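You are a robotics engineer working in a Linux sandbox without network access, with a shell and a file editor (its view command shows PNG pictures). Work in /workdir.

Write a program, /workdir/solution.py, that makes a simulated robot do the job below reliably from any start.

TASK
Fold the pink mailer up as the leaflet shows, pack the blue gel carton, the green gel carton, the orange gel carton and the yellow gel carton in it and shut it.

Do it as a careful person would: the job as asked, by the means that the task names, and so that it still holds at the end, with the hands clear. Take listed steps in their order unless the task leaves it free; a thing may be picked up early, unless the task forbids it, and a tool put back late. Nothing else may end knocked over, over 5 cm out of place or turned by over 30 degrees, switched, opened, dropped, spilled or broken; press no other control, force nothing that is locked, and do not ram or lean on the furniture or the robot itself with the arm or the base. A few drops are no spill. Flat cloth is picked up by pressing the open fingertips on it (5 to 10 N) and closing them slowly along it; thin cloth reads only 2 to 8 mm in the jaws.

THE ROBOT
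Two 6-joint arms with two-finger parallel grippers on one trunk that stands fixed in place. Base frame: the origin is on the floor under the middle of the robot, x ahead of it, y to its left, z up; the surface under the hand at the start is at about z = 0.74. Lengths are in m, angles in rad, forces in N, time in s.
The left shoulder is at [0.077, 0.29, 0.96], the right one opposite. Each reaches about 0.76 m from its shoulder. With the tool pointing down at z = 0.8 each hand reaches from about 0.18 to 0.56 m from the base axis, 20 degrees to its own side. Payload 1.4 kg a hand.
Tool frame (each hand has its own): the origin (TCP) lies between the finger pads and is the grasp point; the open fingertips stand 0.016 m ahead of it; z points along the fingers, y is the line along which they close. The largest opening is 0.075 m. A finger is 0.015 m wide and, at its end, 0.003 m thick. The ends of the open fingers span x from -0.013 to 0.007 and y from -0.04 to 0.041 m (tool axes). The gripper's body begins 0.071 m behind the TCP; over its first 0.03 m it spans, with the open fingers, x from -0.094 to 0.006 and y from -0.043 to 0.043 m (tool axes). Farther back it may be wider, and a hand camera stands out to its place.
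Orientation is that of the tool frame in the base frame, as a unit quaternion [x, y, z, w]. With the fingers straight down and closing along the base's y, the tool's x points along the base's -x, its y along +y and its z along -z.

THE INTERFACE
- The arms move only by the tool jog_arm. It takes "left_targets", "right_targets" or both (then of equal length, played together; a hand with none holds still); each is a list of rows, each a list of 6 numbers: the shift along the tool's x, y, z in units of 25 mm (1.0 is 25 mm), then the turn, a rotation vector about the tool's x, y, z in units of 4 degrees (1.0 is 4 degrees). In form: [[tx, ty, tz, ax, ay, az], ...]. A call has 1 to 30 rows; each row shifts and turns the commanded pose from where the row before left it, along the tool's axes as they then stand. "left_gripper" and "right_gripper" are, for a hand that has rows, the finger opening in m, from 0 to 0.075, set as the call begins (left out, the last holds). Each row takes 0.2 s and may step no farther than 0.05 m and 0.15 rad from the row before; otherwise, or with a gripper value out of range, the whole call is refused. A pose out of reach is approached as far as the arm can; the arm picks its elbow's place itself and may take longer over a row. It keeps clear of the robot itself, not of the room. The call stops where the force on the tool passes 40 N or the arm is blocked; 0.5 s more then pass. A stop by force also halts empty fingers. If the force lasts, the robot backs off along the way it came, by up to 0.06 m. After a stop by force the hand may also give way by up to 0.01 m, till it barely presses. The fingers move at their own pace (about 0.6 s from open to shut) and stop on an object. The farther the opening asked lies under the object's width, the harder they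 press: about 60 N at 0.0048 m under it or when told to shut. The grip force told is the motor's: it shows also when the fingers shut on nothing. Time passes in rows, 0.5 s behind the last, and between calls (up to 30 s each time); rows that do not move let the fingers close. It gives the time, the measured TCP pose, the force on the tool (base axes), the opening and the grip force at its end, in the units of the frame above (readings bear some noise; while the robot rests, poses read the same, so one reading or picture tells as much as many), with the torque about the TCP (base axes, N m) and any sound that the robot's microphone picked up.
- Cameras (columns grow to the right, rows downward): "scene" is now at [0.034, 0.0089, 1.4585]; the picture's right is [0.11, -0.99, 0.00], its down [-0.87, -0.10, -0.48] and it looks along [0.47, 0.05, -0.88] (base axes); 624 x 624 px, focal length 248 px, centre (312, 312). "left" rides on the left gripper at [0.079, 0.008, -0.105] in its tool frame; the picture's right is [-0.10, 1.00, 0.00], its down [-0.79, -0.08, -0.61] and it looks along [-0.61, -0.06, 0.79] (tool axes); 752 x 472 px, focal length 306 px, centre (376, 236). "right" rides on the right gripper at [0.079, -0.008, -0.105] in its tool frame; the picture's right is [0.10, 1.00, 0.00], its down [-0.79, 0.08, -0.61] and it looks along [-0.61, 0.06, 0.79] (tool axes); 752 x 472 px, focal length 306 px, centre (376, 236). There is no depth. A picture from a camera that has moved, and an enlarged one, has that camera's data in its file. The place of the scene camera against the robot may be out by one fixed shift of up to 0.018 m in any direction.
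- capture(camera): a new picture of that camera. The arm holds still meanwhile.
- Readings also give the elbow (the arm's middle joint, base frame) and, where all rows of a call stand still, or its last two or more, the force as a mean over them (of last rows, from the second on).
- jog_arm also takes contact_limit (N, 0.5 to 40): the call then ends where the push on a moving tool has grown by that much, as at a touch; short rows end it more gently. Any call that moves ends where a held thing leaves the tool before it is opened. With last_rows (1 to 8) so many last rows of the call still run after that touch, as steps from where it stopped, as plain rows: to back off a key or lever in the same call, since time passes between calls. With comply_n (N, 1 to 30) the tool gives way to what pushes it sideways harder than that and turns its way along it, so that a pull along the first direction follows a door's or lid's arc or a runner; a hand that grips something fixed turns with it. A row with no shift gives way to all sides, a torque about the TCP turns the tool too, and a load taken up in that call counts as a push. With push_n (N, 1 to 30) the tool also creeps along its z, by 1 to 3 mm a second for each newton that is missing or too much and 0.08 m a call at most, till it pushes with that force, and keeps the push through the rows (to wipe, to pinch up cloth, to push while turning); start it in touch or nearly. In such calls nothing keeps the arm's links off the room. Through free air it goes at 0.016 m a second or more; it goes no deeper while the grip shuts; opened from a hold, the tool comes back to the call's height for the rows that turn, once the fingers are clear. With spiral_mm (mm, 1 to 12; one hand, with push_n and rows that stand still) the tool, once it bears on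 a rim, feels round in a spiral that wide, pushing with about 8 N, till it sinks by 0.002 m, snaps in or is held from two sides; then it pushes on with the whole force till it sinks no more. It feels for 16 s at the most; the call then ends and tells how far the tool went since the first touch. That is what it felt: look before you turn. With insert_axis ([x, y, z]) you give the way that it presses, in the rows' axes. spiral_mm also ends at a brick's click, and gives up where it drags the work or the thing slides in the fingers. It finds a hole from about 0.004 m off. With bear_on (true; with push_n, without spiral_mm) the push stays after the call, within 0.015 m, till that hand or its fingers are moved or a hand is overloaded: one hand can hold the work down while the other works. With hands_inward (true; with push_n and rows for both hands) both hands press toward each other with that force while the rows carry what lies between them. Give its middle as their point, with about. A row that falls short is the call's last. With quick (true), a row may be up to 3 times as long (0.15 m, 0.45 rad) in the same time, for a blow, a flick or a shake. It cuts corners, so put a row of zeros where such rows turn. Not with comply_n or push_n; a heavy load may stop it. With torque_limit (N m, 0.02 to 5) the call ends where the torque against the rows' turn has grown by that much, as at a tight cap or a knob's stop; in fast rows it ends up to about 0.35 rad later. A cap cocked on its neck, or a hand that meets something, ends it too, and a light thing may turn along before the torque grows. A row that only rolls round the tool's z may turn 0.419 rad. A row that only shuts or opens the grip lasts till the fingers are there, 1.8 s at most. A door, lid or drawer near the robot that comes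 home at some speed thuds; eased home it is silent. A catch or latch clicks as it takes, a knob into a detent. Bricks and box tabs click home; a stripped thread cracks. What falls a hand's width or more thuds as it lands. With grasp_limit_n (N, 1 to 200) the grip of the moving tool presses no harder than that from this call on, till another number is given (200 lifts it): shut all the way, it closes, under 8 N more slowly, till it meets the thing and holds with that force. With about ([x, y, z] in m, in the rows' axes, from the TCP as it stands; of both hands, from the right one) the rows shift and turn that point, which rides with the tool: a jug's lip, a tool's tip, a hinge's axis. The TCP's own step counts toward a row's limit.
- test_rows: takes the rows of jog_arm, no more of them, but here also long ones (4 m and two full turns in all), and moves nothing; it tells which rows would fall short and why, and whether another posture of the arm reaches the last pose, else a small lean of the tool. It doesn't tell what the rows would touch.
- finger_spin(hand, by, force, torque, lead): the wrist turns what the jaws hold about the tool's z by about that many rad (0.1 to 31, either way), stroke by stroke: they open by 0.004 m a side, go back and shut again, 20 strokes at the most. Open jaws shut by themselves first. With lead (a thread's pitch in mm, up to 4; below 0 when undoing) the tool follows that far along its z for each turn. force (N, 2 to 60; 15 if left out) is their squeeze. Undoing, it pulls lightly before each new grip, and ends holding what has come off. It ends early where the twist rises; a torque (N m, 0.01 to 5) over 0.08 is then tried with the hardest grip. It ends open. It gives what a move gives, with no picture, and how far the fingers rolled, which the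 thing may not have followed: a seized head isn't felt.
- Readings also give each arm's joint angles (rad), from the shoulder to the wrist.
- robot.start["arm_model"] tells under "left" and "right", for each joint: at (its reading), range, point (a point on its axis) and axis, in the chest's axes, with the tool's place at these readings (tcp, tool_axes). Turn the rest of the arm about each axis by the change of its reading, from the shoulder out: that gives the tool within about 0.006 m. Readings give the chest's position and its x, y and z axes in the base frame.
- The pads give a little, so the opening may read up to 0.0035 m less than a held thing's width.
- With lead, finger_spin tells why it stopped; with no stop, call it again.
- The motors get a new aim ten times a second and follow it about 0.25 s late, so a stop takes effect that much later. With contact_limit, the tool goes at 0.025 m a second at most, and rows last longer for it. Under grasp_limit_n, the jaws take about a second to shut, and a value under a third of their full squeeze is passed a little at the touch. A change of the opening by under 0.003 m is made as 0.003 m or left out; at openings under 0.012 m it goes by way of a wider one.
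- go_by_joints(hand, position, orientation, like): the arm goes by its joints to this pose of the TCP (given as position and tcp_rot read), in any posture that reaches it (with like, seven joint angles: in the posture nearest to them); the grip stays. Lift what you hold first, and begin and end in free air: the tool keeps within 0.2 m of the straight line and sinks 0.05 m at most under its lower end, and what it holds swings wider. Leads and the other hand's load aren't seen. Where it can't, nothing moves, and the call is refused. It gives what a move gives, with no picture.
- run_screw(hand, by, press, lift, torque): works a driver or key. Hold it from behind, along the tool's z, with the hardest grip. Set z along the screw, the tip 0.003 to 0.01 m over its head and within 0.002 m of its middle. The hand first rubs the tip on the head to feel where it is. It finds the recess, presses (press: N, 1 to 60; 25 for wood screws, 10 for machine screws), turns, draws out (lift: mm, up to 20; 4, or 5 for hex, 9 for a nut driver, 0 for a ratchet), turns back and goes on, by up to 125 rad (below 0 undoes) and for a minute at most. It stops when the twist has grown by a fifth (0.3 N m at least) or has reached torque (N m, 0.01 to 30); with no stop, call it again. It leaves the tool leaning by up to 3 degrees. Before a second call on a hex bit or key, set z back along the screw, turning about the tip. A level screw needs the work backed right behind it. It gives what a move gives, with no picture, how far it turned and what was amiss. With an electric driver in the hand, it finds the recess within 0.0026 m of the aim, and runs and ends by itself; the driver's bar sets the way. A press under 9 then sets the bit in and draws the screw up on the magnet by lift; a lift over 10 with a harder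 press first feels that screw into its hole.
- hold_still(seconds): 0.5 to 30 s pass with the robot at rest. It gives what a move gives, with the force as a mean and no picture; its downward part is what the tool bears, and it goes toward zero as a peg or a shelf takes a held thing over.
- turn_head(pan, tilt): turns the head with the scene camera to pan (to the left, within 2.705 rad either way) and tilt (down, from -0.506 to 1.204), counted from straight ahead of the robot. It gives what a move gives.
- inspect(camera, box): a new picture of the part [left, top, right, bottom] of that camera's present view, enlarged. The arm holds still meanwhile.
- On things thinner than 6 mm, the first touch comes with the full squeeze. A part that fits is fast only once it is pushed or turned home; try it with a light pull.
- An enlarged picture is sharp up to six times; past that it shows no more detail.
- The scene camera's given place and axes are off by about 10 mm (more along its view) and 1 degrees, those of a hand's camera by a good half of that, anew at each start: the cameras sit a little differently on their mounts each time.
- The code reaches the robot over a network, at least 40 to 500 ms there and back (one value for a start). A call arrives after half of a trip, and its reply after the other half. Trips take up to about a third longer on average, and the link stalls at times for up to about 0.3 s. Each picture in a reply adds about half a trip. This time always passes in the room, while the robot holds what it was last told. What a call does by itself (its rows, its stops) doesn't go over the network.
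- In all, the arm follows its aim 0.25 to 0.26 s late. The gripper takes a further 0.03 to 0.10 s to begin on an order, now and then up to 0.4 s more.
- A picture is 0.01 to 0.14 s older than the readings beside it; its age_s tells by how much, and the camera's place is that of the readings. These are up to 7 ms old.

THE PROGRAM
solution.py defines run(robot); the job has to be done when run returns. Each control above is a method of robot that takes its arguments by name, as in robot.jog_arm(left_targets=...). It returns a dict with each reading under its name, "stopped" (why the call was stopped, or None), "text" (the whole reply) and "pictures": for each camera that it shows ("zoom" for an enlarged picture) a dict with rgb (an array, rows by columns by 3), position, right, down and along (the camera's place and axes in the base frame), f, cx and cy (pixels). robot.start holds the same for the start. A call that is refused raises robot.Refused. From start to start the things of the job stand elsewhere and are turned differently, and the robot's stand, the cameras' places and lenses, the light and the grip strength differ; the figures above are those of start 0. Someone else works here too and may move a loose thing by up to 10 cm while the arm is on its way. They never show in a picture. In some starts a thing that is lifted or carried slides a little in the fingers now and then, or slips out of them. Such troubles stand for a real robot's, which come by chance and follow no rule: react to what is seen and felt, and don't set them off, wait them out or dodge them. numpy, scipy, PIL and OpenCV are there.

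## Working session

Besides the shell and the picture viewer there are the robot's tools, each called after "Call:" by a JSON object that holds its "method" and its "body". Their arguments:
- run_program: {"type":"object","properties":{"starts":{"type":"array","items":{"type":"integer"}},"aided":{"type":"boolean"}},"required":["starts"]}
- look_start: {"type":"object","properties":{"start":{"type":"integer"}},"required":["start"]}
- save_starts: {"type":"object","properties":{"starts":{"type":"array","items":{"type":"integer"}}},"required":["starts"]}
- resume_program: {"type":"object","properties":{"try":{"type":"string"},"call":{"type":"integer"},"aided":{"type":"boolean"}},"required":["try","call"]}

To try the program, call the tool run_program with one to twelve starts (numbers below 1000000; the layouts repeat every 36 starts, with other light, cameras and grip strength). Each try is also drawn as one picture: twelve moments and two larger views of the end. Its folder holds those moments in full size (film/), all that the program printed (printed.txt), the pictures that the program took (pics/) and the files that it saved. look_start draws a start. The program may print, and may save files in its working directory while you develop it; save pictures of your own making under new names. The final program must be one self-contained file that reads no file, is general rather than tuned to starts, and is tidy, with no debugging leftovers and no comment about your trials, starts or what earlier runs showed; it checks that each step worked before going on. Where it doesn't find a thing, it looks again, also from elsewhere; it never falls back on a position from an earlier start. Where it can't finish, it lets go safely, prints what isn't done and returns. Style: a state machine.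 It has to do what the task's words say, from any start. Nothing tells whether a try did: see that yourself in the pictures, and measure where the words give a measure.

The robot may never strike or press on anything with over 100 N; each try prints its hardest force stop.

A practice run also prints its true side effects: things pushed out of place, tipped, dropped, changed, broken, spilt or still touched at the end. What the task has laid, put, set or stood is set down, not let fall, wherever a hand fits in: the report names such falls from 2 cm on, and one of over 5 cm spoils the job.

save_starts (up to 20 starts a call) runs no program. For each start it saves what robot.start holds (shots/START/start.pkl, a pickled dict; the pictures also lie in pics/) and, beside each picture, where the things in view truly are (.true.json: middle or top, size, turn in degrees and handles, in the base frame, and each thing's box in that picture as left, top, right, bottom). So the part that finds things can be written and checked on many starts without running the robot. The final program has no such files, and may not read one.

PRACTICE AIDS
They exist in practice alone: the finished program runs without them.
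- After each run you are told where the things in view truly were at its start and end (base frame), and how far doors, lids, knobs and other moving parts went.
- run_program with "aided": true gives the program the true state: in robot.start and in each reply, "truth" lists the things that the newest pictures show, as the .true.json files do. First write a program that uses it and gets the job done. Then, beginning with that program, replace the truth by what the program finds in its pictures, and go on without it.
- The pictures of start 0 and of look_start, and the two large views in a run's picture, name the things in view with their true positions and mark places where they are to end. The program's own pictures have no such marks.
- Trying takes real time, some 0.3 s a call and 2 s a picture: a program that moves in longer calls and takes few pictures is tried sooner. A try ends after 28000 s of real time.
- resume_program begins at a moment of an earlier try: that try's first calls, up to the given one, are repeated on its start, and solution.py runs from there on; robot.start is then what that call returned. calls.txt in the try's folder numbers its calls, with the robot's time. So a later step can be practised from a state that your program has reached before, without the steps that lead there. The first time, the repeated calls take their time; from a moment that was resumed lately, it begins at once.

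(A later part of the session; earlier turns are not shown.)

```bash
cd /workdir; cat src/37_moves.py
```

```text
# ---------------------------------------------------------------- the tracks of the single folds

OVERFOLD, STANDING = 140 * DEG, 60 * DEG
TIPPING = 24 * DEG  # while the back wall is folded less than this, the lid may outweigh the base and tip it up
HOLD_PRESS, STEADY_PRESS, CINCH_PRESS, SEAT_PRESS, DRAG_PRESS = 18.0, 13.0, 11.0, 15.0, 8.0
DOWNWARD = GRID[(GRID[:, 2, 2] < -0.45) & (np.arange(len(GRID)) % 2 == 0)]
FINGER_BACK = np.array([-30.0, 0.0, -16.0])
CREASE = 1.3
PRY_BACK, PINCH_DEPTH = 4.0, 18.0


def kept(angle):
    """The angle that a crease springs back to from a fold."""
    return 0.64 * (angle - 10 * DEG)


def combinations(*choices):
    return [column.ravel() for column in np.meshgrid(*choices, indexing='ij')]


def tip_reach(axes, normal):
    """How far a fingertip stands out from its middle in some direction."""
    x, y, z = np.moveaxis(normal @ axes, -1, 0)
    return (5.0 * abs(x) + 1.5 * abs(y) + 1.5 * (1 + z))[..., None]


def on_outside(mailer, name, flat, axes):
    """Where the shut fingertips are when they lie at a point behind a panel and the fingers touch its face or edge.

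    Also gives how far the tips then stand off the panel.
    """
    panel, balls = PANELS[name], hand_balls(0, FINE_FINGER)[:2 * len(FINE_FINGER)]
    local = np.reshape(flat, (-1, 1, 3)) + (balls[:, :3] - TIP) @ np.swapaxes(mailer.frames[name][1].T @ axes, -1, -2)
    beyond = np.maximum((local @ panel.normals.T - panel.offsets).max(-1), 0)
    radii = balls[:, 3]
    depth = np.where(beyond < radii, local[..., 2] + np.sqrt(np.maximum(radii ** 2 - beyond ** 2, 0)), 0).max(-1)
    return mailer.point(name, flat - np.multiply.outer(depth + BOARD / 2, UP)), depth


def panel_spot(name, out, along):
    """The flat point of a panel that lies so far out from its crease and at that place along it."""
    panel = PANELS[name]
    return panel.hinge + np.multiply.outer(out, panel.outward) + np.multiply.outer(along, abs(panel.axis))


def jaw_axes(closing, pointing, sign, lean):
    """Tools that close along a line and, from pointing one way, lean about that line."""
    y = np.multiply.outer(sign, closing)
    z = np.multiply.outer(np.cos(lean), pointing) + np.multiply.outer(np.sin(lean), np.cross(closing, pointing))
    return np.stack([np.cross(y, z), y, z], -1)


def pry_press(squeeze, roll):
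    """How hard the inner finger has to press; less once the rising panel keeps it from sliding."""
    return (1.2 * squeeze + 4) * np.interp(roll, [20 * DEG, 45 * DEG], [1.0, 0.72])


def pry_track(angles, name, length, places, top, squeeze, toll=0.0):
    """One finger presses the parent just behind the crease, the other takes the edge, and the hand rolls over."""
    mailer, panel, rest = at_origin(angles), PANELS[name], angles.get(name, 0.0)
    sign, lean, along = combinations([1, -1], np.arange(-30, 31, 7.5) * DEG, places)
    axes = jaw_axes(panel.outward, -UP, sign, lean)
    width = length * np.cos(rest) + BOARD / 2 * np.sin(rest) + PRY_BACK
    anchor = panel_spot(name, -PRY_BACK, along) + UP * (TABLE + BOARD + 5.5 * abs(np.sin(lean))[:, None])
    held = [other for other in PANELS if name in (other, PANELS[other].parent) and other != 'lid']

    def station(roll, angle, gap, back=0.0, **more):
        rolled = turn(roll * panel.axis)
        return Station(mailer.folded({name: angle}), anchor + rolled @ (panel.outward * gap / 2 + UP * back),
                       rolled @ axes, gap, held=held, **more)

    level = -BOARD / width if rest < 5 * DEG else 0.0
    stations = [station(level, rest, width + 4, 30 + 2 * length * np.sin(rest), touch=False, cost=8 * lean ** 2 + toll),
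                station(level, rest, width + 4, 3)]
    inner = np.outer(sign, (0, -width / 2, 0))
    stations += [station(roll, rest + roll - level, width, force=-UP * pry_press(squeeze, roll), spot=TIP + inner)
                 for roll in np.linspace(level, top, 6)]
    stations += [station(top, kept(rest + top), width + 4, back, touch=back < 10) for back in (2, 35)]
    return Track(stations, name=name, width=width, inner=inner, top=top, squeeze=squeeze)


def hold_track(shapes, spots, may_tip=False, press=HOLD_PRESS):
    """The shut fingers press on the base while the mailer takes some shapes."""
    axes = np.tile(DOWNWARD, (len(spots), 1, 1))
    tips = np.repeat([(u, v, TABLE + BOARD) for u, v in spots], len(DOWNWARD), 0) + UP * tip_reach(axes, UP)
    pressing = Station(shapes[0], tips, axes, force=-UP * press)
    pressing.allow_for(shapes[1:] or shapes)
    above = Station(shapes[0].tipped() if may_tip else shapes[0], tips + UP * (25 + 30 * may_tip), axes, touch=False)
    return Track([above, Station(shapes[0], tips + UP * 2, axes), pressing, Station(shapes[-1], tips + UP * 25, axes, touch=False)])


def ear_names(side):
    return [f'{SIDES[side]} {wall} ear' for wall in ('front', 'back')]


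def cinch_track(angles, side):
    """The slanted backs of the open fingers press on two ears and close, which stands the front and back walls up."""
    mailer, ears, spots = at_origin(angles), ear_names(side), []
    for ear, end in zip(ears, (-1, 1)):
        edge = np.c_[np.array(EAR_SHAPE[3:5]) * (side, end), (0, 0)]
        spots.append(edge[0] + np.interp(44.0, end * mailer.point(ear, edge)[:, 1], (0, 1)) * (edge[1] - edge[0]))
    upright = {'front': 94 * DEG, 'back': 94 * DEG, **dict.fromkeys(ears, 92 * DEG)}
    sign, lean, swing = combinations([1, -1], np.array([32, 36, 40]) * DEG, np.array([-8, 0, 8]) * DEG)
    stations = []
    for share in np.linspace(0, 1, 6):
        shape = mailer.folded({name: angles[name] + share * (angle - angles[name]) for name, angle in upright.items()})
        near, far = (shape.point(ear, spot) for ear, spot in zip(ears, spots))
        closing = unit((far - near) * (0, 1, 1))
        axes = about(2, swing) @ jaw_axes(closing, unit(closing * closing[2] - UP), sign, sign * lean)
        tips, gap = (near + far) / 2 + axes @ (TIP - FINGER_BACK), min(np.linalg.norm(far - near) - 14, 75.0)
        if not stations:
            stations = [Station(shape, tips + UP * 40, axes, gap, touch=False, cost=10 * (lean - 38 * DEG) ** 2 + 10 * swing ** 2),
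                        Station(shape, tips + UP * 10, axes, gap, held=ears)]
        stations.append(Station(shape, tips, axes, gap, held=ears, force=-UP * CINCH_PRESS, spot=FINGER_BACK))
    return Track(stations + [Station(shape, tips + UP * 45, axes, gap, touch=False)])


def free_track(stations, **facts):
    return Track(stations, GRID_NEIGHBOURS, GRID_STEP_COST, **facts)


def push_station(mailer, name, spot, moments=None, away=0.0, back=0.0, deepest=14.0):
    """The shut fingers touch the outside of a panel and bend some creases, or stand away from it or drawn back."""
    tips, depth = on_outside(mailer, name, spot, GRID)
    force = np.zeros(3)
    if moments:
        rates = [np.cross(mailer.way(crease, PANELS[crease].axis), mailer.point(name, spot) - mailer.point(crease, PANELS[crease].hinge))
                 for crease in moments]
        force = np.linalg.lstsq(rates, list(moments.values()), rcond=None)[0]
        force = force if len(moments) > 1 else mailer.way(name, UP) * (force @ force) / (force @ mailer.way(name, UP) + 1e-9)
    return Station(mailer, tips - away * mailer.way(name, UP) - back * GRID[:, :, 2], GRID, touch=not back, force=force,
                   held=[] if away else [name], cost=0.3 * shortfall(-depth, -0.4 * deepest, -deepest))


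def stroke_stations(shapes, name, spots, moments, deepest=14.0):
    """The shut fingers come to a panel, push it through some shapes and go away."""
    return ([push_station(shapes[0], name, spots[0], away=16.0, back=25.0), push_station(shapes[0], name, spots[0], away=8.0)]
            + [push_station(*each[:1], name, *each[1:], deepest=deepest) for each in zip(shapes, spots, moments)]
            + [push_station(shapes[-1], name, spots[-1], away=10.0, back=25.0)])


def fold_angles(first, last):
    """The angles of a crease on the way to a fold and, in three steps, back to where it then rests."""
    return np.r_[np.linspace(first, last, 2 + int((last - first) / (14 * DEG))), np.linspace(last, kept(last), 4)[1:]]


def crease_moments(name, angles, rest):
    """The moment of a panel's crease while it goes through some angles; it grows no further once the crease gives."""
    outline, panel = PANELS[name].outline, PANELS[name]
    length = np.ptp(outline[abs((outline - panel.hinge) @ panel.outward) < 0.1] @ panel.axis)
    most = np.maximum(np.maximum.accumulate(angles), rest / 0.64 + 10 * DEG)
    return CREASE * length * (angles - kept(most)) / (most - kept(most))


def ear_track(angles, name, last):
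    """The shut fingers come in behind an ear, push it over and let it spring back.

    They slide down the ear as it turns inward, which keeps its wall from being pushed over.
    """
    mailer, wall, folds = at_origin(angles), PANELS[name].parent, fold_angles(angles[name], last)
    heights = np.interp(np.maximum.accumulate(folds), [70 * DEG, 130 * DEG, 150 * DEG], [34.0, 20.0, 16.0])
    spots = panel_spot(name, np.full(len(folds), 52.0), PANELS[wall].outward[1] * (HALF_DEPTH + heights))
    shapes = [mailer.folded({name: angle}) for angle in folds]
    stations = stroke_stations(shapes, name, spots, [{name: moment} for moment in crease_moments(name, folds, angles[name])])
    if wall == 'back':
        for station in stations:
            station.allow_for([station.mailer.folded({wall: angles[wall] + sway * DEG}) for sway in (-8, 8)], [name, wall])
    return free_track(stations)


def stepping(count, steps, reach=1):
    """Neighbours and their costs for ways whose last choice, one of some steps, may change from station to station."""
    index = np.arange(count)[:, None]
    change = np.clip(index % steps + np.arange(-reach, reach + 1), 0, steps - 1) - index % steps
    return index + change, 0.02 * change ** 2


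def pinch_ways(name, edges, pointing, slants, bends=(0.0,)):
    """Ways to pinch a panel by its faces, coming in over one of some edge points and bending its crease some more.

    Gives two functions of the mailer's shape: the fingertips and tools that pinch, and the stations that lead there.
    """
    panel, edges = PANELS[name], np.c_[edges, np.zeros(len(edges))]
    sign, slant, index, bend = combinations([1, -1], slants, np.arange(len(edges)), bends)
    grip = jaw_axes(UP, pointing, sign, slant)

    def pinch(shape, depth=PINCH_DEPTH):
        origin, axes = shape.frames[name]
        bent = axes @ turn(np.multiply.outer(bend, panel.axis))
        return origin + axes @ panel.hinge + apply(bent, edges[index] + depth * grip[:, :, 2] - panel.hinge), bent @ grip

    def lead_in(lying, pinched, cost=0.0, below=9.0):
        axes, gap = pinch(pinched)[1], below + 33
        tips = lying.point(name, edges[index]) + PINCH_DEPTH * axes[:, :, 2] + (gap / 2 - below) * sign[:, None] * axes[:, :, 1]
        return [Station(lying, tips - 40 * axes[:, :, 2], axes, gap, touch=False), Station(lying, tips, axes, gap, cost=cost)]

    return pinch, lead_in, bend


def wall_stations(shapes, name, pinch, held, costs):
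    """A pinched wall goes through some shapes; the hand presses the base on the table, which takes the crease's moment."""
    angles = np.array([shape.angles[name] for shape in shapes])
    moments = crease_moments(name, angles, 0.0)
    panel, stations = PANELS[name], []
    for shape, moment, cost in zip(shapes, moments, costs):
        tips, axes = pinch(shape)
        press = 3 + moment / 80
        along = np.outer(np.clip(tips[:, 0], -90, 90), (1, 0, 0))
        centre = shape.point('base', panel.hinge + along - moment / press * panel.outward)
        stations.append(Station(shape, tips, axes, BOARD, held=held, force=-UP * press, cost=cost,
                                spot=TIP + apply(np.swapaxes(axes, 1, 2), centre - tips)))
    return stations + [Station(shape, *pinch(shape), 30.0, held=held),
                       Station(shape, *pinch(shape, -30.0), 30.0, touch=False)]


def front_track(angles, lead, last):
    """The fingers come down over the edge of the front wall, pinch it and fold it over."""
    mailer, edges = at_origin(angles), [(u, -LID_AT) for u in (-80, -45, 45, 80)]
    pinch, lead_in, _ = pinch_ways('front', edges, (0, 1, 0), np.arange(-60, 61, 10) * DEG)
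    shapes = [mailer.folded({'front': angle}) for angle in fold_angles(angles['front'] + lead, last)]
    return Track(lead_in(mailer, shapes[0]) + wall_stations(shapes, 'front', pinch, ['front'], np.zeros(len(shapes))))


def back_track(angles, side, lead, last, toll=0.0):
    """The fingers pinch a back ear that stands off the table, and straighten it while they fold the back wall."""
    mailer, ear, bends = at_origin(angles), f'{SIDES[side]} back ear', np.arange(-20, 71, 10) * DEG
    edges = [(side * u, v) for u, v in ((142, 125), (151, 120), (159, 116), (167, 108), (167, 96))]
    slants = np.r_[32:60:4, 60:101:8] * DEG
    pinch, lead_in, bend = pinch_ways(ear, edges, (0, -1, 0), -side * slants, bends)
    shapes = [mailer.folded({'back': angle, ear: 0.0}) for angle in fold_angles(angles['back'] + lead, last)]
    costs = [np.where(bend > 4 * max(90 * DEG - shape.angles['back'], 0) + DEG, np.inf, 0.3 * bend ** 2)
             for shape in shapes]
    below = 9 + 30 * np.sin(max(angles[ear], 0)) * (angles['back'] > TIPPING)
    stations = lead_in(mailer, shapes[0], 4 * shortfall(-abs(bend - angles[ear]), -12 * DEG, -42 * DEG) + toll, below)
    stations += wall_stations(shapes, 'back', pinch, ['back', ear], costs)
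    return Track(stations, *stepping(len(bend), len(bends), 2), bend=bend)


def flap_names(side):
    return [f'{SIDES[side]} {part}' for part in ('outer', 'top', 'inner')]


def flap_ways(side):
    """Upright tools that close across a side flap, their places along it and their costs."""
    sign, lean, along = combinations([1, -1], np.arange(-40, 41, 8) * DEG, [-30.0, -20.0, -10.0, 0.0, 10.0])
    return jaw_axes(np.array([side, 0.0, 0.0]), -UP, sign, lean), along, lean ** 2


def under(mailer, name, out, along, axes):
    """Where a fingertip is when it touches the outside of a panel."""
    normal = mailer.way(name, UP)
    return mailer.point(name, panel_spot(name, out, along)) - normal * (BOARD / 2 + tip_reach(axes, normal))


def flap_shape(mailer, side, degrees):
    return mailer.folded(dict(zip(flap_names(side), np.array(degrees) * DEG)))


# Angles of the outer wall, its top and the inner wall; how far out on the last the finger lies; its push; the tool's tilt.
LIFT = [(8, 5, 28, 53, 0.8, 52), (22, 8, 32, 51, 1.6, 52), (43, 9, 34, 49, 1.8, 50), (63, 9, 35, 48, 1.9, 47),
        (79, 9, 35, 48, 2.0, 44), (88, 10, 37, 48, 2.3, 42), (76, 7, 31, 48, 1.5, 44), (63, 3, 25, 48, 0.8, 46),
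        (51, 0, 19, 48, 0, 48)]
ROLL = [(58, 53, 15, 34, 0.7, 54), (70, 55, 16, 34, 1.1, 53), (79, 53, 16, 34, 0.8, 50), (88, 51, 15, 34, 0.7, 45),
        (90, 64, 21, 34, 2.6, 37), (90, 76, 28, 34, 4.2, 28), (90, 86, 36, 35, 5.0, 17), (90, 88, 52, 42, 4.0, 6),
< truncated lines 265-294 >
...s(np.sin(slant)) - CURL_DEPTH, along)) - back * axes[:, :, 2], axes

    stations = [Station(mailer, *pinch(mailer, 90.0), 28.0, touch=False, cost=4 * slant ** 2),
                Station(mailer, *pinch(mailer), 28.0, held=names)]
    folds = fold_angles(angles[top] + angles[inner] - 8 * DEG, last)
    for angle, moment in zip(folds, crease_moments(top, folds, angles[top])):
        shape = mailer.folded({outer: angles[outer] - 0.12 * (angle - folds[0]), top: angle, inner: 8 * DEG})
        tips, axes = pinch(shape)
        foot = shape.point(outer, panel_spot(outer, np.zeros(len(along)), along))
        stations.append(Station(shape, tips, axes, BOARD, held=names, spot=TIP + apply(np.swapaxes(axes, 1, 2), foot - tips),
                                force=-UP * 0.9 * moment / (WALL * np.cos(shape.angles[outer]))))
    return Track(stations + [Station(shape, *pinch(shape), 20.0, held=names),
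                             Station(shape, *pinch(shape, 90.0), 20.0, touch=False)])


def seat_stations(mailer, side):
    """The jaws go round a double wall, stroke it downward and go away."""
    names, (upright, along, cost) = flap_names(side), flap_ways(side)
    shape, held = flap_shape(mailer, side, (90, 70, 110)), names + ear_names(side)
    foot = np.c_[np.full(len(along), side * EAR_AT), along, np.full(len(along), TABLE + BOARD)] + UP * tip_reach(upright, UP)
    spot = TIP + SEAT_LEVER * PANELS[names[2]].outward @ upright
    return [Station(shape, foot + UP * 10, upright, 3 * BOARD, held=held),
            Station(shape, foot + UP * 25, upright, 16.0, held=held),
            Station(shape, foot + UP * 6, upright, 3 * BOARD, held=held, force=-UP * SEAT_PRESS, spot=spot),
            Station(shape, foot + UP * 25, upright, 24.0, held=held),
            Station(shape, foot + UP * 85, upright, 24.0, touch=False, cost=cost)]


def seat_track(angles, side):
    stations = seat_stations(at_origin(angles), side)
    return Track(stations[:-3:-1] + stations)


def roll_track(angles, side, steepness):
    """One finger stands the outer wall up; the other rolls the curled flap over the ears and down inside."""
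    names = outer, top, inner = flap_names(side)
    mailer, panel, (upright, along, _) = at_origin(angles), PANELS[inner], flap_ways(side)
    held, rest, stations = names + ear_names(side), np.array([angles[name] / DEG for name in names]), []
    for *folds, out, push, tilt in [(*rest, 34, 0.0, 54)] + ROLL:
        ahead = np.clip((rest[2] - 10 - (folds[2] if stations else 15)) / 20, 0, 1)
        folds, out = np.maximum(folds, rest), out + ahead * (14 - out)
        shape = flap_shape(mailer, side, folds)
        tilted = turn(-tilt * DEG * np.interp(sum(folds), [130, 190], [steepness, 1]) * panel.axis)
        axes, across, normal = tilted @ upright, tilted @ panel.outward, shape.way(outer, UP)
        tips, gap, prop = under(shape, inner, out, along, axes), 44.0, 0.0
        if not stations:
            away, start = -shape.way(inner, UP), tips + across * gap / 2
            stations = [Station(shape, start + 15 * away - 30 * axes[:, :, 2], axes, gap, touch=False),
                        Station(shape, start + 8 * away, axes, gap)]
        if folds[0] > 65 or ahead > 0.5:
            gap = (BOARD / 2 + (tips.mean(0) - shape.point(outer, PANELS[outer].hinge)) @ normal) / -(across @ normal)
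            prop = (3.9 * (folds[0] - 46) - push * (out + WALL * np.cos(sum(folds[1:]) * DEG))) / 58 * (push > 0)
        stations.append(Station(shape, tips + across * gap / 2, axes, gap, held=held, force=push * shape.way(inner, UP) + prop * normal))
    return Track(stations + seat_stations(mailer, side))


def pinch_drag(angles):
    """The fingers come down over the standing front wall and pinch it."""
    mailer, edges = at_origin(angles), [(u, -LID_AT) for u in (-70, -40, 40, 70)]
    pinch = pinch_ways('front', edges, (0, 1, 0), np.arange(-50, 51, 10) * DEG)[0]
    return [Station(mailer, *pinch(mailer, -25.0), 30.0, touch=False), Station(mailer, *pinch(mailer), 30.0, held=['front']),
            Station(mailer, *pinch(mailer), BOARD, held=['front'])]


def press_drag(angles, spot):
    """The shut fingertips press on a spot of something, which sticks to them better than to the table."""
    mailer, tips = at_origin(angles), spot + UP * tip_reach(DOWNWARD, UP)
    return [Station(mailer, tips + UP * 35, DOWNWARD, touch=False, cost=3 * (1 + DOWNWARD[:, 2, 2])),
            Station(mailer, tips + UP * 4, DOWNWARD), Station(mailer, tips, DOWNWARD, force=-UP * DRAG_PRESS)]


def wing_track(angles, side, last):
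    """The shut fingers push a wing of the standing lid over; the lid gives way a little meanwhile."""
    mailer, name = at_origin(angles), f'{SIDES[side]} wing'
    folds = fold_angles(angles[name], last)
    moments = crease_moments(name, folds, angles[name])
    leans = 10 * DEG * np.cos(folds) * moments / moments.max()
    shapes = [mailer.folded({name: angle, 'lid': angles['lid'] + lean}) for angle, lean in zip(folds, leans)]
    return free_track(stroke_stations(shapes, name, [panel_spot(name, 43.0, 183.0)] * len(folds), [{name: m} for m in moments]))


def tuck_track(angles, last, lean):
    """The fingers pinch the tuck flap and fold it over; they push the lid back, since the wrist can't turn that far."""
    mailer, folds, stations = at_origin(angles), fold_angles(angles['tuck'], last), []
    ways = [pinch_ways('tuck', [(side * u, v) for u, v in ((0, 315), (40, 315), (71, 315), (83, 311.5), (90, 303.5))],
                       (0, -1, 0), -side * np.arange(0, 81, 10) * DEG)[0] for side in SIDES]

    def pinch(shape, depth=PINCH_DEPTH):
        return [np.concatenate(parts) for parts in zip(*(way(shape, depth) for way in ways))]

    flat = (pinch(mailer)[0] - mailer.frames['tuck'][0]) @ mailer.frames['tuck'][1]
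    cost = shortfall(-(flat @ PANELS['tuck'].normals.T - PANELS['tuck'].offsets).max(1), 13.0, 7.0)
    leans = np.r_[np.interp(folds[:-3], [last - 2 * lean, last], [-angles['lid'], lean]), np.linspace(lean, kept(lean), 4)[1:]]
    for fold, back, own, lid in zip(folds, leans, crease_moments('tuck', folds, angles['tuck']), crease_moments('lid', leans, 0.0)):
        shape = mailer.folded({'tuck': fold, 'lid': -back})
        tips, axes = pinch(shape)
        centre = shape.point('lid', panel_spot('lid', np.full(len(flat), LID_DEPTH * lid / max(own + lid, 1.0)), flat[:, 0]))
        stations.append(Station(shape, tips, axes, BOARD, held=['tuck'], force=-(own + lid) / LID_DEPTH * shape.way('lid', UP),
                                spot=TIP + apply(np.swapaxes(axes, 1, 2), centre - tips)))
    return Track([Station(mailer, *pinch(mailer, -30.0), 30.0, touch=False, cost=cost), Station(mailer, *pinch(mailer), 30.0, held=['tuck'])]
                 + stations + [Station(shape, *pinch(shape), 30.0, held=['tuck']), Station(shape, *pinch(shape, -30.0), 30.0, touch=False)])


# Angles of the lid and the tuck flap; how far behind their crease one finger lies on the lid; the angle between the
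# lid and the line of closing; the opening; the pushes on the lid and on the flap.
CLOSING = [(15, 106, 22, 77, 42.5, 2.4, 3.8), (33, 108, 29, 67, 42.5, 2.8, 4.1), (50, 112, 37, 60, 42.5, 3.8, 4.8),
           (61, 114, 40, 55, 42.5, 5.0, 5.3), (71, 114, 45, 38.5, 42.5, 6.0, 6.5), (77, 97, 32, 22, 62, 5.0, 0),
           (85, 92, 30, 16, 62, 6.0, 0), (92, 88, 30, 10, 62, 7.0, 0), (90, 90, 30, 12, 62, 0, 0)]


def closing_track(angles):
    """The open fingers straddle the crease of the tuck flap; one brings the lid down, the other keeps the flap bent in."""
    mailer, first = at_origin(angles), angles['lid'] / DEG + 9
    sign, along, lean = combinations([1, -1], [-40.0, -20.0, 0.0, 20.0, 40.0], np.arange(-56, 57, 8) * DEG)
    rows = [row for row in CLOSING if row[0] > first + 8]
    start = [np.interp(first, [-5] + [row[0] for row in CLOSING], [value] + [row[k] for row in CLOSING])
             for k, value in enumerate((-5, 106, 16.3, 84, 42.5, 2.4, 3.8))]
    stations = []
    for lid, tuck, behind, slope, gap, on_lid, on_tuck in [(first, *start[1:])] + rows:
        shape = mailer.folded({'lid': lid * DEG, 'tuck': tuck * DEG})
        closing = shape.way('lid', (0, np.cos(slope * DEG), np.sin(slope * DEG)))
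        axes = jaw_axes(closing, shape.way('lid', (0, -np.sin(slope * DEG), np.cos(slope * DEG))), sign, lean)
        corner = 5.5 * abs(np.sin(lean))[:, None] * shape.way('lid', (0, np.sin(slope * DEG), -np.cos(slope * DEG)))
        tips = shape.point('lid', panel_spot('lid', LID_DEPTH - behind, along) - UP * BOARD / 2) + closing * gap / 2 + corner
        if not stations:
            out = np.linalg.norm(tips[0] - corner[0] + closing * gap / 2 - shape.point('tuck', panel_spot('tuck', 0.0, along[0])))
            spot = panel_spot('tuck', out, 0.0)
            for share in (0, 0.5):
                early = mailer.folded({name: angles[name] + share * (shape.angles[name] - angles[name]) for name in ('lid', 'tuck')})
                place = tips + early.point('tuck', spot) - shape.point('tuck', spot) - 4 * closing
                if not share:
                    stations = [Station(early, place - 12 * early.way('tuck', UP) - 22 * axes[:, :, 2], axes, gap + 8, touch=False),
                                Station(early, place - 7 * early.way('tuck', UP), axes, gap + 8, cost=(along / 60) ** 2)]
                stations.append(Station(early, place, axes, gap + 8, held=['tuck'], force=share * on_tuck * early.way('tuck', UP)))
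        stations.append(Station(shape, tips, axes, gap, held=['lid', 'tuck'], cost=0.1 * lean ** 2,
                                force=on_lid * shape.way('lid', UP) + on_tuck * shape.way('tuck', UP)))
    return Track(stations + [Station(shape, tips + UP * 45, axes, gap, touch=False)], *stepping(len(lean), 15))


def shut_track(angles):
    """The fingertips press the lid down."""
    mailer, shut = at_origin(angles), np.pi - angles['back']
    lids = np.r_[np.linspace(angles['lid'], shut + 2 * DEG, 5), shut + np.array([1, 0, -3]) * DEG]
    shapes = [mailer.folded({'lid': angle, 'tuck': 95 * DEG}) for angle in lids]
    moments = [{'lid': 115.0 * push} for push in (1, 4, 5, 6, 10, 6, 2, 0)]
    return free_track(stroke_stations(shapes, 'lid', [panel_spot('lid', 115.0, 0.0)] * len(shapes), moments, 7.0))


CARTON = np.array([85.0, 36.0, 36.0])
CARTON_PLACES = [(68.0, 12 * DEG), (-68.0, -12 * DEG), (23.0, 0.0), (-23.0, 0.0)]
CARTON_GAP, CARTON_DEPTH, CARTON_GRIP, RAKE = 52.0, 16.0, 8.0, 55.0
PACK_GRIPS = np.arange(0, 57, 7) * DEG, [-12.0, 0.0, 12.0, 24.0], np.arange(-10, 11, 5) * DEG, [0.0]
FETCH_GRIPS = np.arange(0, 65, 8) * DEG, [-28.0, -16.0, -3.0, 12.0], np.arange(-24, 25, 8) * DEG, np.arange(-20, 21, 10) * DEG
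CARTON_BALLS = np.array([(x, 0, 0, 24) for x in (-26, 0, 26)], float)


def carton_stations(mailer, carton, grips):
    """Ways to take a carton by its sides, with the tool leaning along it, twisted round it and turned aside from it.

    Gives the stations that lift it, the fingertips and the tool in the frame of the carton as it is then held, and that frame.
    """
    end, sign, lean, shift, twist, yaw = combinations([0, np.pi], [1, -1], *grips)
    grip = jaw_axes(np.array([0.0, 1.0, 0.0]), -UP, sign, -lean)
    spot = np.outer(shift, (1, 0, 0)) + np.outer(CARTON[2] / 2 - CARTON_DEPTH - 6 * abs(np.sin(twist)), UP)
    lying = carton.axes @ about(2, end) @ about(0, twist)
    tips, axes = carton.middle + apply(lying, spot), about(2, yaw) @ lying @ grip
    cost = 4 * twist ** 2 + 2 * yaw ** 2 + ((shift - 12 * np.sin(lean)) / 55) ** 2 + 0.15 * lean ** 2
    ease = np.min([shortfall(joint_room(joints_for(tips - axes @ TIP, axes, side)), WANTED_JOINT_ROOM, LEAST_JOINT_ROOM) for side in SIDES], 0)
    ways = np.argsort(cost + 3 * ease)[:np.isfinite(ease).sum().clip(1, 700)]
    tips, axes = (tips[ways] - mailer.place * (1, 1, 0)) @ mailer.axes, mailer.axes.T @ axes[ways]
    shape, gap = at_origin(mailer.angles), CARTON_GAP + 24 * np.sin(twist.max())
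    return [Station(shape, tips - 25 * axes[:, :, 2] + UP * 30, axes, gap, touch=False, cost=cost[ways]), Station(shape, tips, axes, gap),
            Station(shape, tips + UP * 48, axes, CARTON[1], touch=False)], spot[ways], grip[ways], mailer.axes.T @ lying[ways]


def pack_track(mailer, carton, place):
    """The fingers take a carton and set it down in the mailer with its length from front to back."""
    stations, spot, grip, _ = carton_stations(mailer, carton, PACK_GRIPS)
    shape, (across, tilt) = stations[0].mailer, CARTON_PLACES[place]
    packed = about(1, -tilt) @ about(2, np.pi / 2)
    middle = np.array([across, -3.0, TABLE + BOARD + CARTON[2] / 2 * (np.cos(tilt) + abs(np.sin(tilt)))])
    tips, axes = middle + spot @ packed.T, packed @ grip
    stations += [Station(shape, tips + offset, axes, gap) for offset, gap in (
        ((-np.sin(tilt) * 40, -8, 78), CARTON[1]), ((-np.sin(tilt) * 20, -3, 42), CARTON[1]), ((0, 0, 0), CARTON[1] + 5),
        (UP * 45 - 35 * axes[:, :, 2], CARTON[1] + 5))]
    return Track(stations, spot=spot, grip=grip)


def fetch_track(mailer, carton, goal, end):
    """The fingers take a carton as best they can, and set it down at a handier place, its far end first if they lean much."""
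    stations, spot, grip, lying = carton_stations(mailer, carton, FETCH_GRIPS)
    lying = about(2, goal.heading + end - carton.heading) @ lying @ about(1, np.maximum(np.arcsin(grip[:, 0, 2]) - 44 * DEG, 0) / 2)
    middle = (goal.middle - mailer.place * (1, 1, 0)) @ mailer.axes
    tips, axes = middle + apply(lying, spot) + np.outer(abs(lying[:, 2]) @ CARTON - CARTON[2], UP / 2), lying @ grip
    stations += [Station(stations[0].mailer, tips + offset, axes, gap) for offset, gap in (
        (UP * 45, CARTON[1]), (UP * 20, CARTON[1]), (0, stations[0].gap), (UP * 30 - 25 * axes[:, :, 2], stations[0].gap))]
    return Track(stations, spot=spot, grip=grip, goal=goal)


def rake_track(mailer, carton, way):
    """The slanted fingers reach over a carton and draw it sideways."""
    back = way * carton.axes[:, 1] @ mailer.axes
    along, shape = np.cross(UP, back), at_origin(mailer.angles)
    sign, slope, swing = combinations([1, -1], np.arange(32, 61, 7) * DEG, np.arange(-40, 41, 10) * DEG)
    pointing = -np.outer(np.cos(slope), back) - np.outer(np.sin(slope), UP) + np.outer(np.tan(swing), along)
    axes = tool_axes(pointing, np.outer(sign, along))
    edge = (carton.middle - mailer.place * (1, 1, 0)) @ mailer.axes + (UP - back) * CARTON[2] / 2
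    tips = edge + 17 * axes[:, :, 2] - np.outer(6 / np.sin(slope), back)
    offsets = [UP * 45 + 10 * back, UP * 10 - 5 * back, -4 * back, RAKE * back, (RAKE - 8) * back + UP * 45]
    return Track([Station(shape, tips + offset, axes, cost=swing ** 2 + (slope - 60 * DEG) ** 2) for offset in offsets],
                 goal=Block(carton.middle + way * RAKE * carton.axes[:, 1], CARTON, carton.heading))
```

```bash
cd /workdir; cat src/58_planner.py
```

```text
# ---------------------------------------------------------------- choosing plans, and places for the mailer
# A pose of the mailer is x, y and its heading; the last counts as the arc that a point of the lid goes.

POSE_SCALE = np.array([1.0, 1.0, 150.0])
POSE_STEP = np.array([20.0, 20.0, 10 * DEG])
POSES = np.array([260.0, -160.0, -130 * DEG]) + POSE_STEP * np.moveaxis(np.indices((14, 28, 15)), 0, -1)
HOME = np.array([390.0, 60.0, -90 * DEG])
GOOD_PLAN, POOR_PLAN = 0.3, 0.9
TOW_SCALE = np.array([1.0, 1.0, 450.0])
TOW_SPOTS = [('base', 0, 45), ('base', 0, -20), ('front', 0, -98), ('lid', 0, 170), ('tuck', 0, 285)] + [
    (part if part == 'base' else f'{name} {part}', side * u, v) for side, name in SIDES.items() for part, u, v in (
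        ('base', 55, 10), ('outer', 140, 0), ('inner', 208, 0), ('front ear', 135, -95), ('back ear', 135, 95), ('wing', 122, 205))]
AREAS = np.array([cv2.contourArea(panel.outline[:, :2].astype('f4')) for panel in PANELS.values()])


def pose_of(mailer):
    return np.array([*mailer.place[:2], (mailer.heading + 1.5 * np.pi) % (2 * np.pi) - 1.5 * np.pi])


def pose_distance(a, b):
    return np.linalg.norm((a - b) * POSE_SCALE, axis=-1)


def plan_cost(plans):
    return sum(plan.cost for plan in plans) if plans else np.inf


def best_plans(options, mailer, table):
    """The cheapest plans, for the working arm and any holding one, among some choices; None if none can be done."""
    best = None
    for work, hold in options:
        for side in SIDES:
            plans = solve_pair(work, hold, mailer, side, table) if hold else (work.solve(mailer, side, table),)
            if plans and plans[0] and plan_cost(plans) < plan_cost(best):
                best = plans
    return best


def mailer_room(mailer, table, poses):
    """How far the card would be from other things, and its base from dropping off the table, in some poses."""
    origins, axes = frames_of(at_origin({**mailer.angles, 'back': mailer.angles['back'] * (mailer.angles['back'] > TIPPING)}))
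    edge = (origins[EDGE_PANEL] + apply(axes[EDGE_PANEL], EDGE_POINT))[EDGE_IS_CUT][::3]
    points = np.vstack([CUBE[::2] * (75, 25, 0), edge]) @ np.swapaxes(about(2, poses[..., 2]), -1, -2) + poses[..., None, :] * (1, 1, 0)
    balls = np.concatenate([points, np.zeros(points.shape[:-1] + (1,))], -1).astype('f4')
    room = np.minimum(table.room(balls[..., 4:, :]), SHELF_BRUSHED.room(balls[..., 4:, :]))
    return np.minimum(room.min(-1), table.support(points[..., :4, :]).min(-1))


def towed(mailer, name, spot, shift):
    """The poses that the mailer goes through while a spot of a panel is drawn along a line.

    It trails like a cart, the less so, the wider the panel is that the finger presses on the table.
    """
    middles = np.array([mailer.point(each, panel.middle)[:2] @ (1, 1j) for each, panel in PANELS.items()])
    radii, centre = np.array([panel.radius for panel in PANELS.values()]), np.average(middles, weights=AREAS)
    spread = np.average(abs(middles - centre) ** 2 + radii ** 2 / 3, weights=AREAS) + 6 * PANELS[name].radius ** 2
    spot, step, angles = spot[:2] @ (1, 1j), shift @ (1, 1j) / 8, [0.0]
    for _ in range(8):
        lever = (spot - centre) * np.exp(1j * angles[-1])
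        angles.append(angles[-1] + (lever.conjugate() * step).imag / (abs(lever) ** 2 + spread))
    places = spot + step * np.arange(9) + (mailer.place[:2] @ (1, 1j) - spot) * np.exp(1j * np.array(angles))
    return np.c_[places.real, places.imag, pose_of(mailer)[2] + angles]


class Route:
    """The ways by which the mailer can be slid to other poses."""

    STEPS = np.moveaxis(np.indices((3, 3, 3)), 0, -1).reshape(-1, 3)

    def __init__(self, mailer, table, empty):
        self.mailer, self.table, self.start, self.empty = mailer, table, pose_of(mailer), empty
        self.pinches = mailer.angles['front'] > STANDING
        self.grip = pinch_drag(mailer.angles) if self.pinches else press_drag(mailer.angles, UP * (TABLE + BOARD))
        self.room, self.least = mailer_room(mailer, table, POSES), min(mailer_room(mailer, table, self.start) - 1, 4)
        toll = 1 + np.maximum(15 - self.room, 0) ** 2 / 20 + 1e3 * (self.room < self.least - 8)
        away = pose_distance(POSES, self.start)
        self.length = self.direct = np.where(away < away.min() + 15, away * toll, np.inf)
        strides = pose_distance(POSE_STEP * (self.STEPS - 1), 0)[:, None, None, None] * toll
        for _ in range(45):
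            padded = np.pad(self.length, 1, constant_values=np.inf)
            tries = np.array([padded[tuple(map(slice, step, step + toll.shape))] for step in self.STEPS]) + strides
            self.length = tries.min(0)
        tries[13] = np.inf
        self.back = self.STEPS[tries.argmin(0)] - 1

    def goals(self):
        """The cells that can be reached, those near the usual place of work first."""
        cells = np.argwhere((self.room > 8) & (self.length < 3000))
        remoteness = (pose_distance(POSES, HOME) + 0.2 * self.length + 4 * np.maximum(20 - self.room, 0))[tuple(cells.T)]
        order = np.argsort(remoteness)
        return list(zip(map(tuple, cells[order]), remoteness[order]))

    def poses_to(self, cell):
        corners = [POSES[cell]]
        while self.length[cell] < self.direct[cell]:
            cell = tuple(cell + self.back[cell])
            corners.append(POSES[cell])
        poses = [self.start]
        while corners:
            for index, corner in enumerate(corners):
                line = np.linspace(poses[-1], corner, 2 + int(pose_distance(poses[-1], corner) / 12))[1:]
                if index == len(corners) - 1 or mailer_room(self.mailer, self.table, line).min() >= self.least:
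                    break
            poses, corners = poses + list(line), corners[:index]
        return [Mailer.lying(*pose, self.mailer.angles) for pose in poses]

    def slide(self, mailers, grip):
        """A plan to keep a grip on the mailer through some poses, or None."""
        above, at, held = grip
        track = Track([above, at] + [held] * len(mailers) + [at, above])
        plans = single_plan([track], mailers[:1] * 2 + mailers + mailers[-1:] * 2, self.table)
        return plans[0] if plan_cost(plans) < POOR_PLAN else None

    def tow(self, goal):
        """A plan to draw the mailer by a pressed spot as near to a pose as can be, and where it then lies; or None."""
        mailer, options = self.mailer, []
        for name, u, v in TOW_SPOTS:
            spot = mailer.point(name, (u, v, BOARD / 2))
            if abs(corners_of(mailer)[NAMES.index(name), :, 2] - TABLE).max() < 4:
                fit = least_squares(lambda shift: (towed(mailer, name, spot, shift)[-1] - goal) * TOW_SCALE, (0, 0), bounds=(-170, 170))
                poses = towed(mailer, name, spot, fit.x)
                if mailer_room(mailer, self.table, poses).min() >= self.least - 2:
                    options.append((np.linalg.norm(fit.fun) + 0.1 * np.linalg.norm(fit.x), spot, fit.x, poses[-1]))
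        for left, spot, shift, end in sorted(options, key=lambda option: option[0]):
            if left < 0.75 * np.linalg.norm((goal - self.start) * TOW_SCALE):
                line = [Mailer.lying(*(self.start + (*part, 0)), mailer.angles) for part in np.linspace(0 * shift, shift, 6)]
                plan = self.slide(line, press_drag(mailer.angles, (spot - mailer.place * (1, 1, 0)) @ mailer.axes))
                if plan:
                    return plan, Mailer.lying(*end, mailer.angles)
        return None

    def drag(self, cell):
        """A plan to slide the mailer toward a cell as far as one arm can in one go, and where it then lies."""
        mailers = self.poses_to(cell)
        counts = np.unique(np.ceil(np.linspace(0, len(mailers), 7)[1:]).astype(int).clip(2))[::-1]
        for count in counts if self.pinches else ():
            plan = self.slide(mailers[:count], self.grip)
            if plan:
                return plan, mailers[count - 1]
        for count in counts if self.empty else ():
            found = self.tow(pose_of(mailers[count - 1]))
            if found:
                return found
        raise Trouble('no way to slide the mailer')

    def passable(self, cell):
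        """Whether some hand can grip the mailer all the way to a cell; a flat one has only to be in reach at the end."""
        mailers = self.poses_to(cell)[:0:-1]
        return all(self.slide([mailer], self.grip) for mailer in (mailers if self.pinches else mailers[:1]))

    def find_place(self, cost_at, most=80):
        """The cell in which the mailer lies best by some measure of cost, and that cost."""
        best, tried = (np.inf, None, np.inf), {}
        for coarse in (True, False):
            for cell, remoteness in self.goals():
                if remoteness / 500 + 0.1 > best[0] or len(tried) > most + 25 * (not coarse):
                    break
                near = [cost for other, cost in tried.items() if pose_distance(POSES[other], POSES[cell]) < 45]
                if cell not in tried and (not near if coarse else min(near, default=np.inf) < best[2] + 0.2):
                    tried[cell] = cost_at(Mailer.lying(*POSES[cell], self.mailer.angles))
                    if tried[cell] + remoteness / 500 < best[0] and self.passable(cell):
                        best = tried[cell] + remoteness / 500, cell, tried[cell]
        return best[1:]


def snug(block):
    """A carton as it counts when the fingers work beside it."""
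    return Block(block.middle, CARTON - (0, 5, 3), block.heading)


def lies_in(mailer, carton):
    return mailer.distance('base', np.r_[carton.middle[:2], TABLE][None])[0] < 5


def handy_spots(mailer, table, carton):
    """Ways to lay a carton on the free table near the mailer, the shortest moves first."""
    x, y, heading = combinations(np.arange(300, 621, 40.0), np.arange(-320, 441, 40.0), np.arange(-90, 90, 30) * DEG)
    middles = np.c_[x, y, np.full(len(x), TABLE + CARTON[2] / 2)]
    balls = placed(CARTON_BALLS, middles, about(2, heading))
    good = np.flatnonzero((table.room(balls).min(1) > 25) & (table.support(balls).min(1) > 30)
                          & (np.min([mailer.distance(name, middles) for name in PANELS], axis=0) > 85))
    order = np.argsort(np.linalg.norm(middles[good] - carton.middle, axis=1) + 2 * abs(x[good] - 380) + 60 * abs(heading[good]))
    return [Block(middles[k], CARTON, heading[k]) for k in good[order]]


def single_plan(tracks, mailer, table):
    return best_plans([(track, None) for track in tracks], mailer, table)


def pick_cost(mailer, table, carton):
    return plan_cost(single_plan([Track(carton_stations(mailer, carton, FETCH_GRIPS)[0])], mailer, table))


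def packing_cost(mailer, table, place):
    """How ill the mailer lies for packing the cartons that are left."""
    bare = table.holding({})
    costs = [plan_cost(single_plan([pack_track(mailer, carton, place)], mailer, bare)) for carton in table.cartons.values()]
    costs = [cost if cost < GOOD_PLAN else min(cost, pick_cost(mailer, bare, carton) + 0.25, 2.0)
             for cost, carton in zip(costs, table.cartons.values())]
    return (np.mean(costs) + max(costs)) / 2 + 2 * (abs(pose_of(mailer) - HOME) > (70, 150, 25 * DEG)).any()


def fetches(mailer, table, carton, place):
    """Plans to lay a carton where it can be packed from; or, if there is none, where it is at least easier to take."""
    def fetch(spot):
        return single_plan([fetch_track(mailer, carton, spot, end) for end in (0, np.pi)], mailer, table)

    cost, possible = pick_cost(mailer, table, carton), False
    spots = handy_spots(mailer, table, carton) if cost < np.inf else []
    handy = (spot for spot in spots[:150] if plan_cost(single_plan([pack_track(mailer, spot, place)], mailer, table)) < GOOD_PLAN)
    for plans in filter(None, map(fetch, islice(handy, 12))):
        possible = True
        yield plans
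    spots = sorted(spots, key=lambda spot: np.linalg.norm(spot.middle - carton.middle))[:150] if not possible else []
    yield from filter(None, map(fetch, islice((spot for spot in spots if pick_cost(mailer, table, spot) < cost - 0.08), 30)))


def raking(mailer, table, colour, carton):
    """How to draw a carton toward the robot without taking it: what that and then taking it would cost, the kind, the colour and a plan."""
    track = rake_track(mailer, carton, np.sign(((HOME[0], 0, 0) - carton.middle) @ carton.axes[:, 1]))
    goal = track.facts['goal']
    plans = single_plan([track], mailer, table) if table.room(placed(CARTON_BALLS, goal.middle + UP * 15, goal.axes)).min() > -9 else None
    return plan_cost(plans) + min(pick_cost(mailer, table, goal), 2.0), 'rake', colour, plans


def carton_plan(mailer, table, place):
    """What to do next for a place in the mailer: pack a carton, or fetch or rake one nearer. Gives that, its colour and a plan."""
    cartons = sorted(table.cartons.items(), key=lambda item: min(np.linalg.norm(item[1].middle - arm_base(side)) for side in SIDES))
    beside = {colour: table.holding({other: snug(block) for other, block in cartons if other != colour}) for colour, _ in cartons}
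    cartons = [(colour, carton) for colour, carton in cartons if lies_in(mailer, carton)] or cartons
    found = [('pack', colour, single_plan([pack_track(mailer, carton, place)], mailer, beside[colour])) for colour, carton in cartons]

    def least():
        return min(plan_cost(plans) for *_, plans in found)

    for colour, carton in cartons:
        for plans in fetches(mailer, beside[colour], carton, place) if least() > GOOD_PLAN else ():
            found.append(('fetch', colour, plans))
            if least() < GOOD_PLAN:
                break
    if least() > 1.5 * POOR_PLAN:
        found.append(min((raking(mailer, beside[colour], colour, carton) for colour, carton in cartons), key=lambda each: each[0])[1:])
    kind, colour, plans = min(found, key=lambda each: plan_cost(each[2]) + 0.15 * (each[0] != 'pack'))
    if not plans:
        raise Trouble('no carton can be reached')
    return kind, colour, plans[0]
```

```bash
cd /workdir; ls runs | tail -30; cat dev/n.sh; cat runs/081_start63/notes.txt | cut -c1-220 | head -70
```

```text
079_start19
079_start22
079_start25
079_start28
079_start3
079_start30
079_start32
079_start33
079_start6
080_start36
080_start37
080_start38
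080_start39
080_start40
080_start41
080_start45
080_start48
080_start53
080_start56
081_start43
081_start44
081_start50
081_start52
081_start57
081_start61
081_start63
081_start67
081_start73
081_start89
081_start92
#!/bin/bash
# short view of a run's notes: n.sh RUN [START] [WIDTH]
for f in /workdir/runs/$1_start${2:-*}/notes.txt; do echo "--- $(basename $(dirname $f))"; grep -E '^(##|!!|   STOP|   SOUND)' $f | sed -E 's/ fit \[.*//; s/^## //; s/\((middle)\) //; s/left /L/; s/right /R/; s/ moved [0-4]( |$)/ /; s/ d0\.(0.|1[0-4])//' | cut -c1-${3:-150} | uniq; done
   check 269 4
CAL 10 / 10 off [-3.7  1.2] [[0.4, 0.6, 0.9, 0.2, 0.2, 0.2], [0.4, 0.9, 2.1, 0.3, 0.2, 0.2]] camshift [  8.8   0.3 -25.5]
    [-0.1 -0.4  0.2  0.8  1.4 -1.6] [  71.2    2.7 -102. ]
    [ 0.4  0.1 -0.3  0.6 -0.7 -0.8] [ 71.3  -9.6 -89.3]
   cartons [[-3.0, 2.0], [-3.0, 4.0], [-3.0, 4.0], [-4.0, 4.0]]
== drag to [423.  62.  39.] R 0.0 t138
   tip [135.  -95.    1.4] z [ -0.   0. -10.] x [ 8.1 -5.9 -0. ]
   check 211 1
 pushed  r c80 gap 0.0 lag 3 5 -2 rot 1 -1 -0 F 2 -1 -8 W 1 10 |  | mv 55 -41 20 
 dragged r c82 gap 0.0 lag 4 4 -1 rot 0 -1 0 F -0 -1 -1 W 1 3 |  | mv -143 -32 -13 
## c85 drag to [423.  62.  39.] R 0.0 ->  | (309,154,27) moved 146 d0.01
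== drag to [459. 236.  58.] L 0.0 t204
   tip [135.   95.    2.1] z [ 1.8  1.  -9.8] x [-8.   5.9 -0.8]
   check 65 1
 pushed  l c110 gap 0.0 lag 31 -92 -1 rot -17 -3 -3 F -5 18 -14 W 27 1 |  | mv -68 107 -14 
 dragged l c112 gap 0.0 lag -20 -98 0 rot -16 7 -3 F 4 13 -7 W 15 2 |  | mv -87 -24 -45 
## c116 drag to [459. 236.  58.] L 0.0 ->  | (373,262,14) moved 90 d0.01
== drag to [504. 350.  45.] L 0.1 t273
   tip [135.   95.    3.2] z [-2.2  5.4 -8.1] x [-8.3 -5.5 -1.4]
   check 91 1
   STOP stopped in row 6 (left hand): the force on the tool passed its limit at 40 N (the readings are from after the stop); the commanded pose is now the measured one
!! Trouble in bring_in: the arm was stopped: stopped in row 6 (left hand): the force on the tool passed its limit at 40 N (the readings are from after the stop); the commanded pose is now the measured one
## c138 drag to [504. 350.  45.] L 0.1 ->  | (361,267,15) moved 14 d0.02
== drag to [494. 355.  47.] L 0.1 t327
   tip [135.   95.    4.5] z [-2.2  5.4 -8.1] x [-3.6 -8.2 -4.5]
   check 91 2
   STOP stopped in row 3 (left hand): the force on the tool passed its limit at 40 N (the readings are from after the stop); the commanded pose is now the measured one
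!! Trouble in bring_in: the arm was stopped: stopped in row 3 (left hand): the force on the tool passed its limit at 40 N (the readings are from after the stop); the commanded pose is now the measured one
## c159 drag to [494. 355.  47.] L 0.1 ->  | (361,269,16) moved 2 d0.02
== drag to [495. 357.  47.] L 0.1 t375
   tip [135.   95.    4.5] z [-2.2  5.4 -8.1] x [-3.6 -8.2 -4.5]
   check 92 2
   STOP stopped in row 4 (left hand): the force on the tool passed its limit at 40 N (the readings are from after the stop); the commanded pose is now the measured one
!! Trouble in bring_in: the arm was stopped: stopped in row 4 (left hand): the force on the tool passed its limit at 40 N (the readings are from after the stop); the commanded pose is now the measured one
## c180 drag to [495. 357.  47.] L 0.1 ->  | (360,268,16) moved 1 d0.02
== drag to [495. 355.  48.] L 0.1 t422
   tip [135.   95.    3.2] z [-2.2  5.4 -8.1] x [-8.3 -5.5 -1.4]
   check 89 2
   STOP stopped in row 5 (left hand): the force on the tool passed its limit at 46 N (the readings are from after the stop); the commanded pose is now the measured one
!! Trouble in bring_in: the arm was stopped: stopped in row 5 (left hand): the force on the tool passed its limit at 46 N (the readings are from after the stop); the commanded pose is now the measured one
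## c198 drag to [495. 355.  48.] L 0.1 ->  | (357,269,16) moved 4 d0.02
== drag to [491. 356.  47.] L 0.1 t462
   tip [135.   95.    4.5] z [-2.2  5.4 -8.1] x [-3.6 -8.2 -4.5]
   check 87 3
   STOP stopped in row 4 (left hand): the force on the tool passed its limit at 40 N (the readings are from after the stop); the commanded pose is now the measured one
!! Trouble in bring_in: the arm was stopped: stopped in row 4 (left hand): the force on the tool passed its limit at 40 N (the readings are from after the stop); the commanded pose is now the measured one
## c219 drag to [491. 356.  47.] L 0.1 ->  | (359,268,17) moved 3 d0.01
   check 296 4
CAL 26 / 26 off [-4.3  2.1] [[1.2, 0.9, 1.3, 0.4, 0.3, 0.3], [0.8, 1.0, 2.3, 0.2, 0.3, 0.2]] camshift [  9.    0.7 -26. ]
    [ 0.1 -0.2  0.3  0.6  1.3 -1.4] [  71.7    2.6 -102.3]
    [ 0.5  0.4 -0.5  0.5 -0.8 -0.7] [ 71.1  -9.7 -89.2]
   cartons [[-3.0, 4.0], [-3.0, 5.0], [-3.0, 5.0], [5.0, 7.0]]
!! Trouble in fold_walls: no way to pry front (middle)
!! Not done: stopped in fold_walls; the mailer is not shut; cartons not packed: blue, green, orange, yellow.
```

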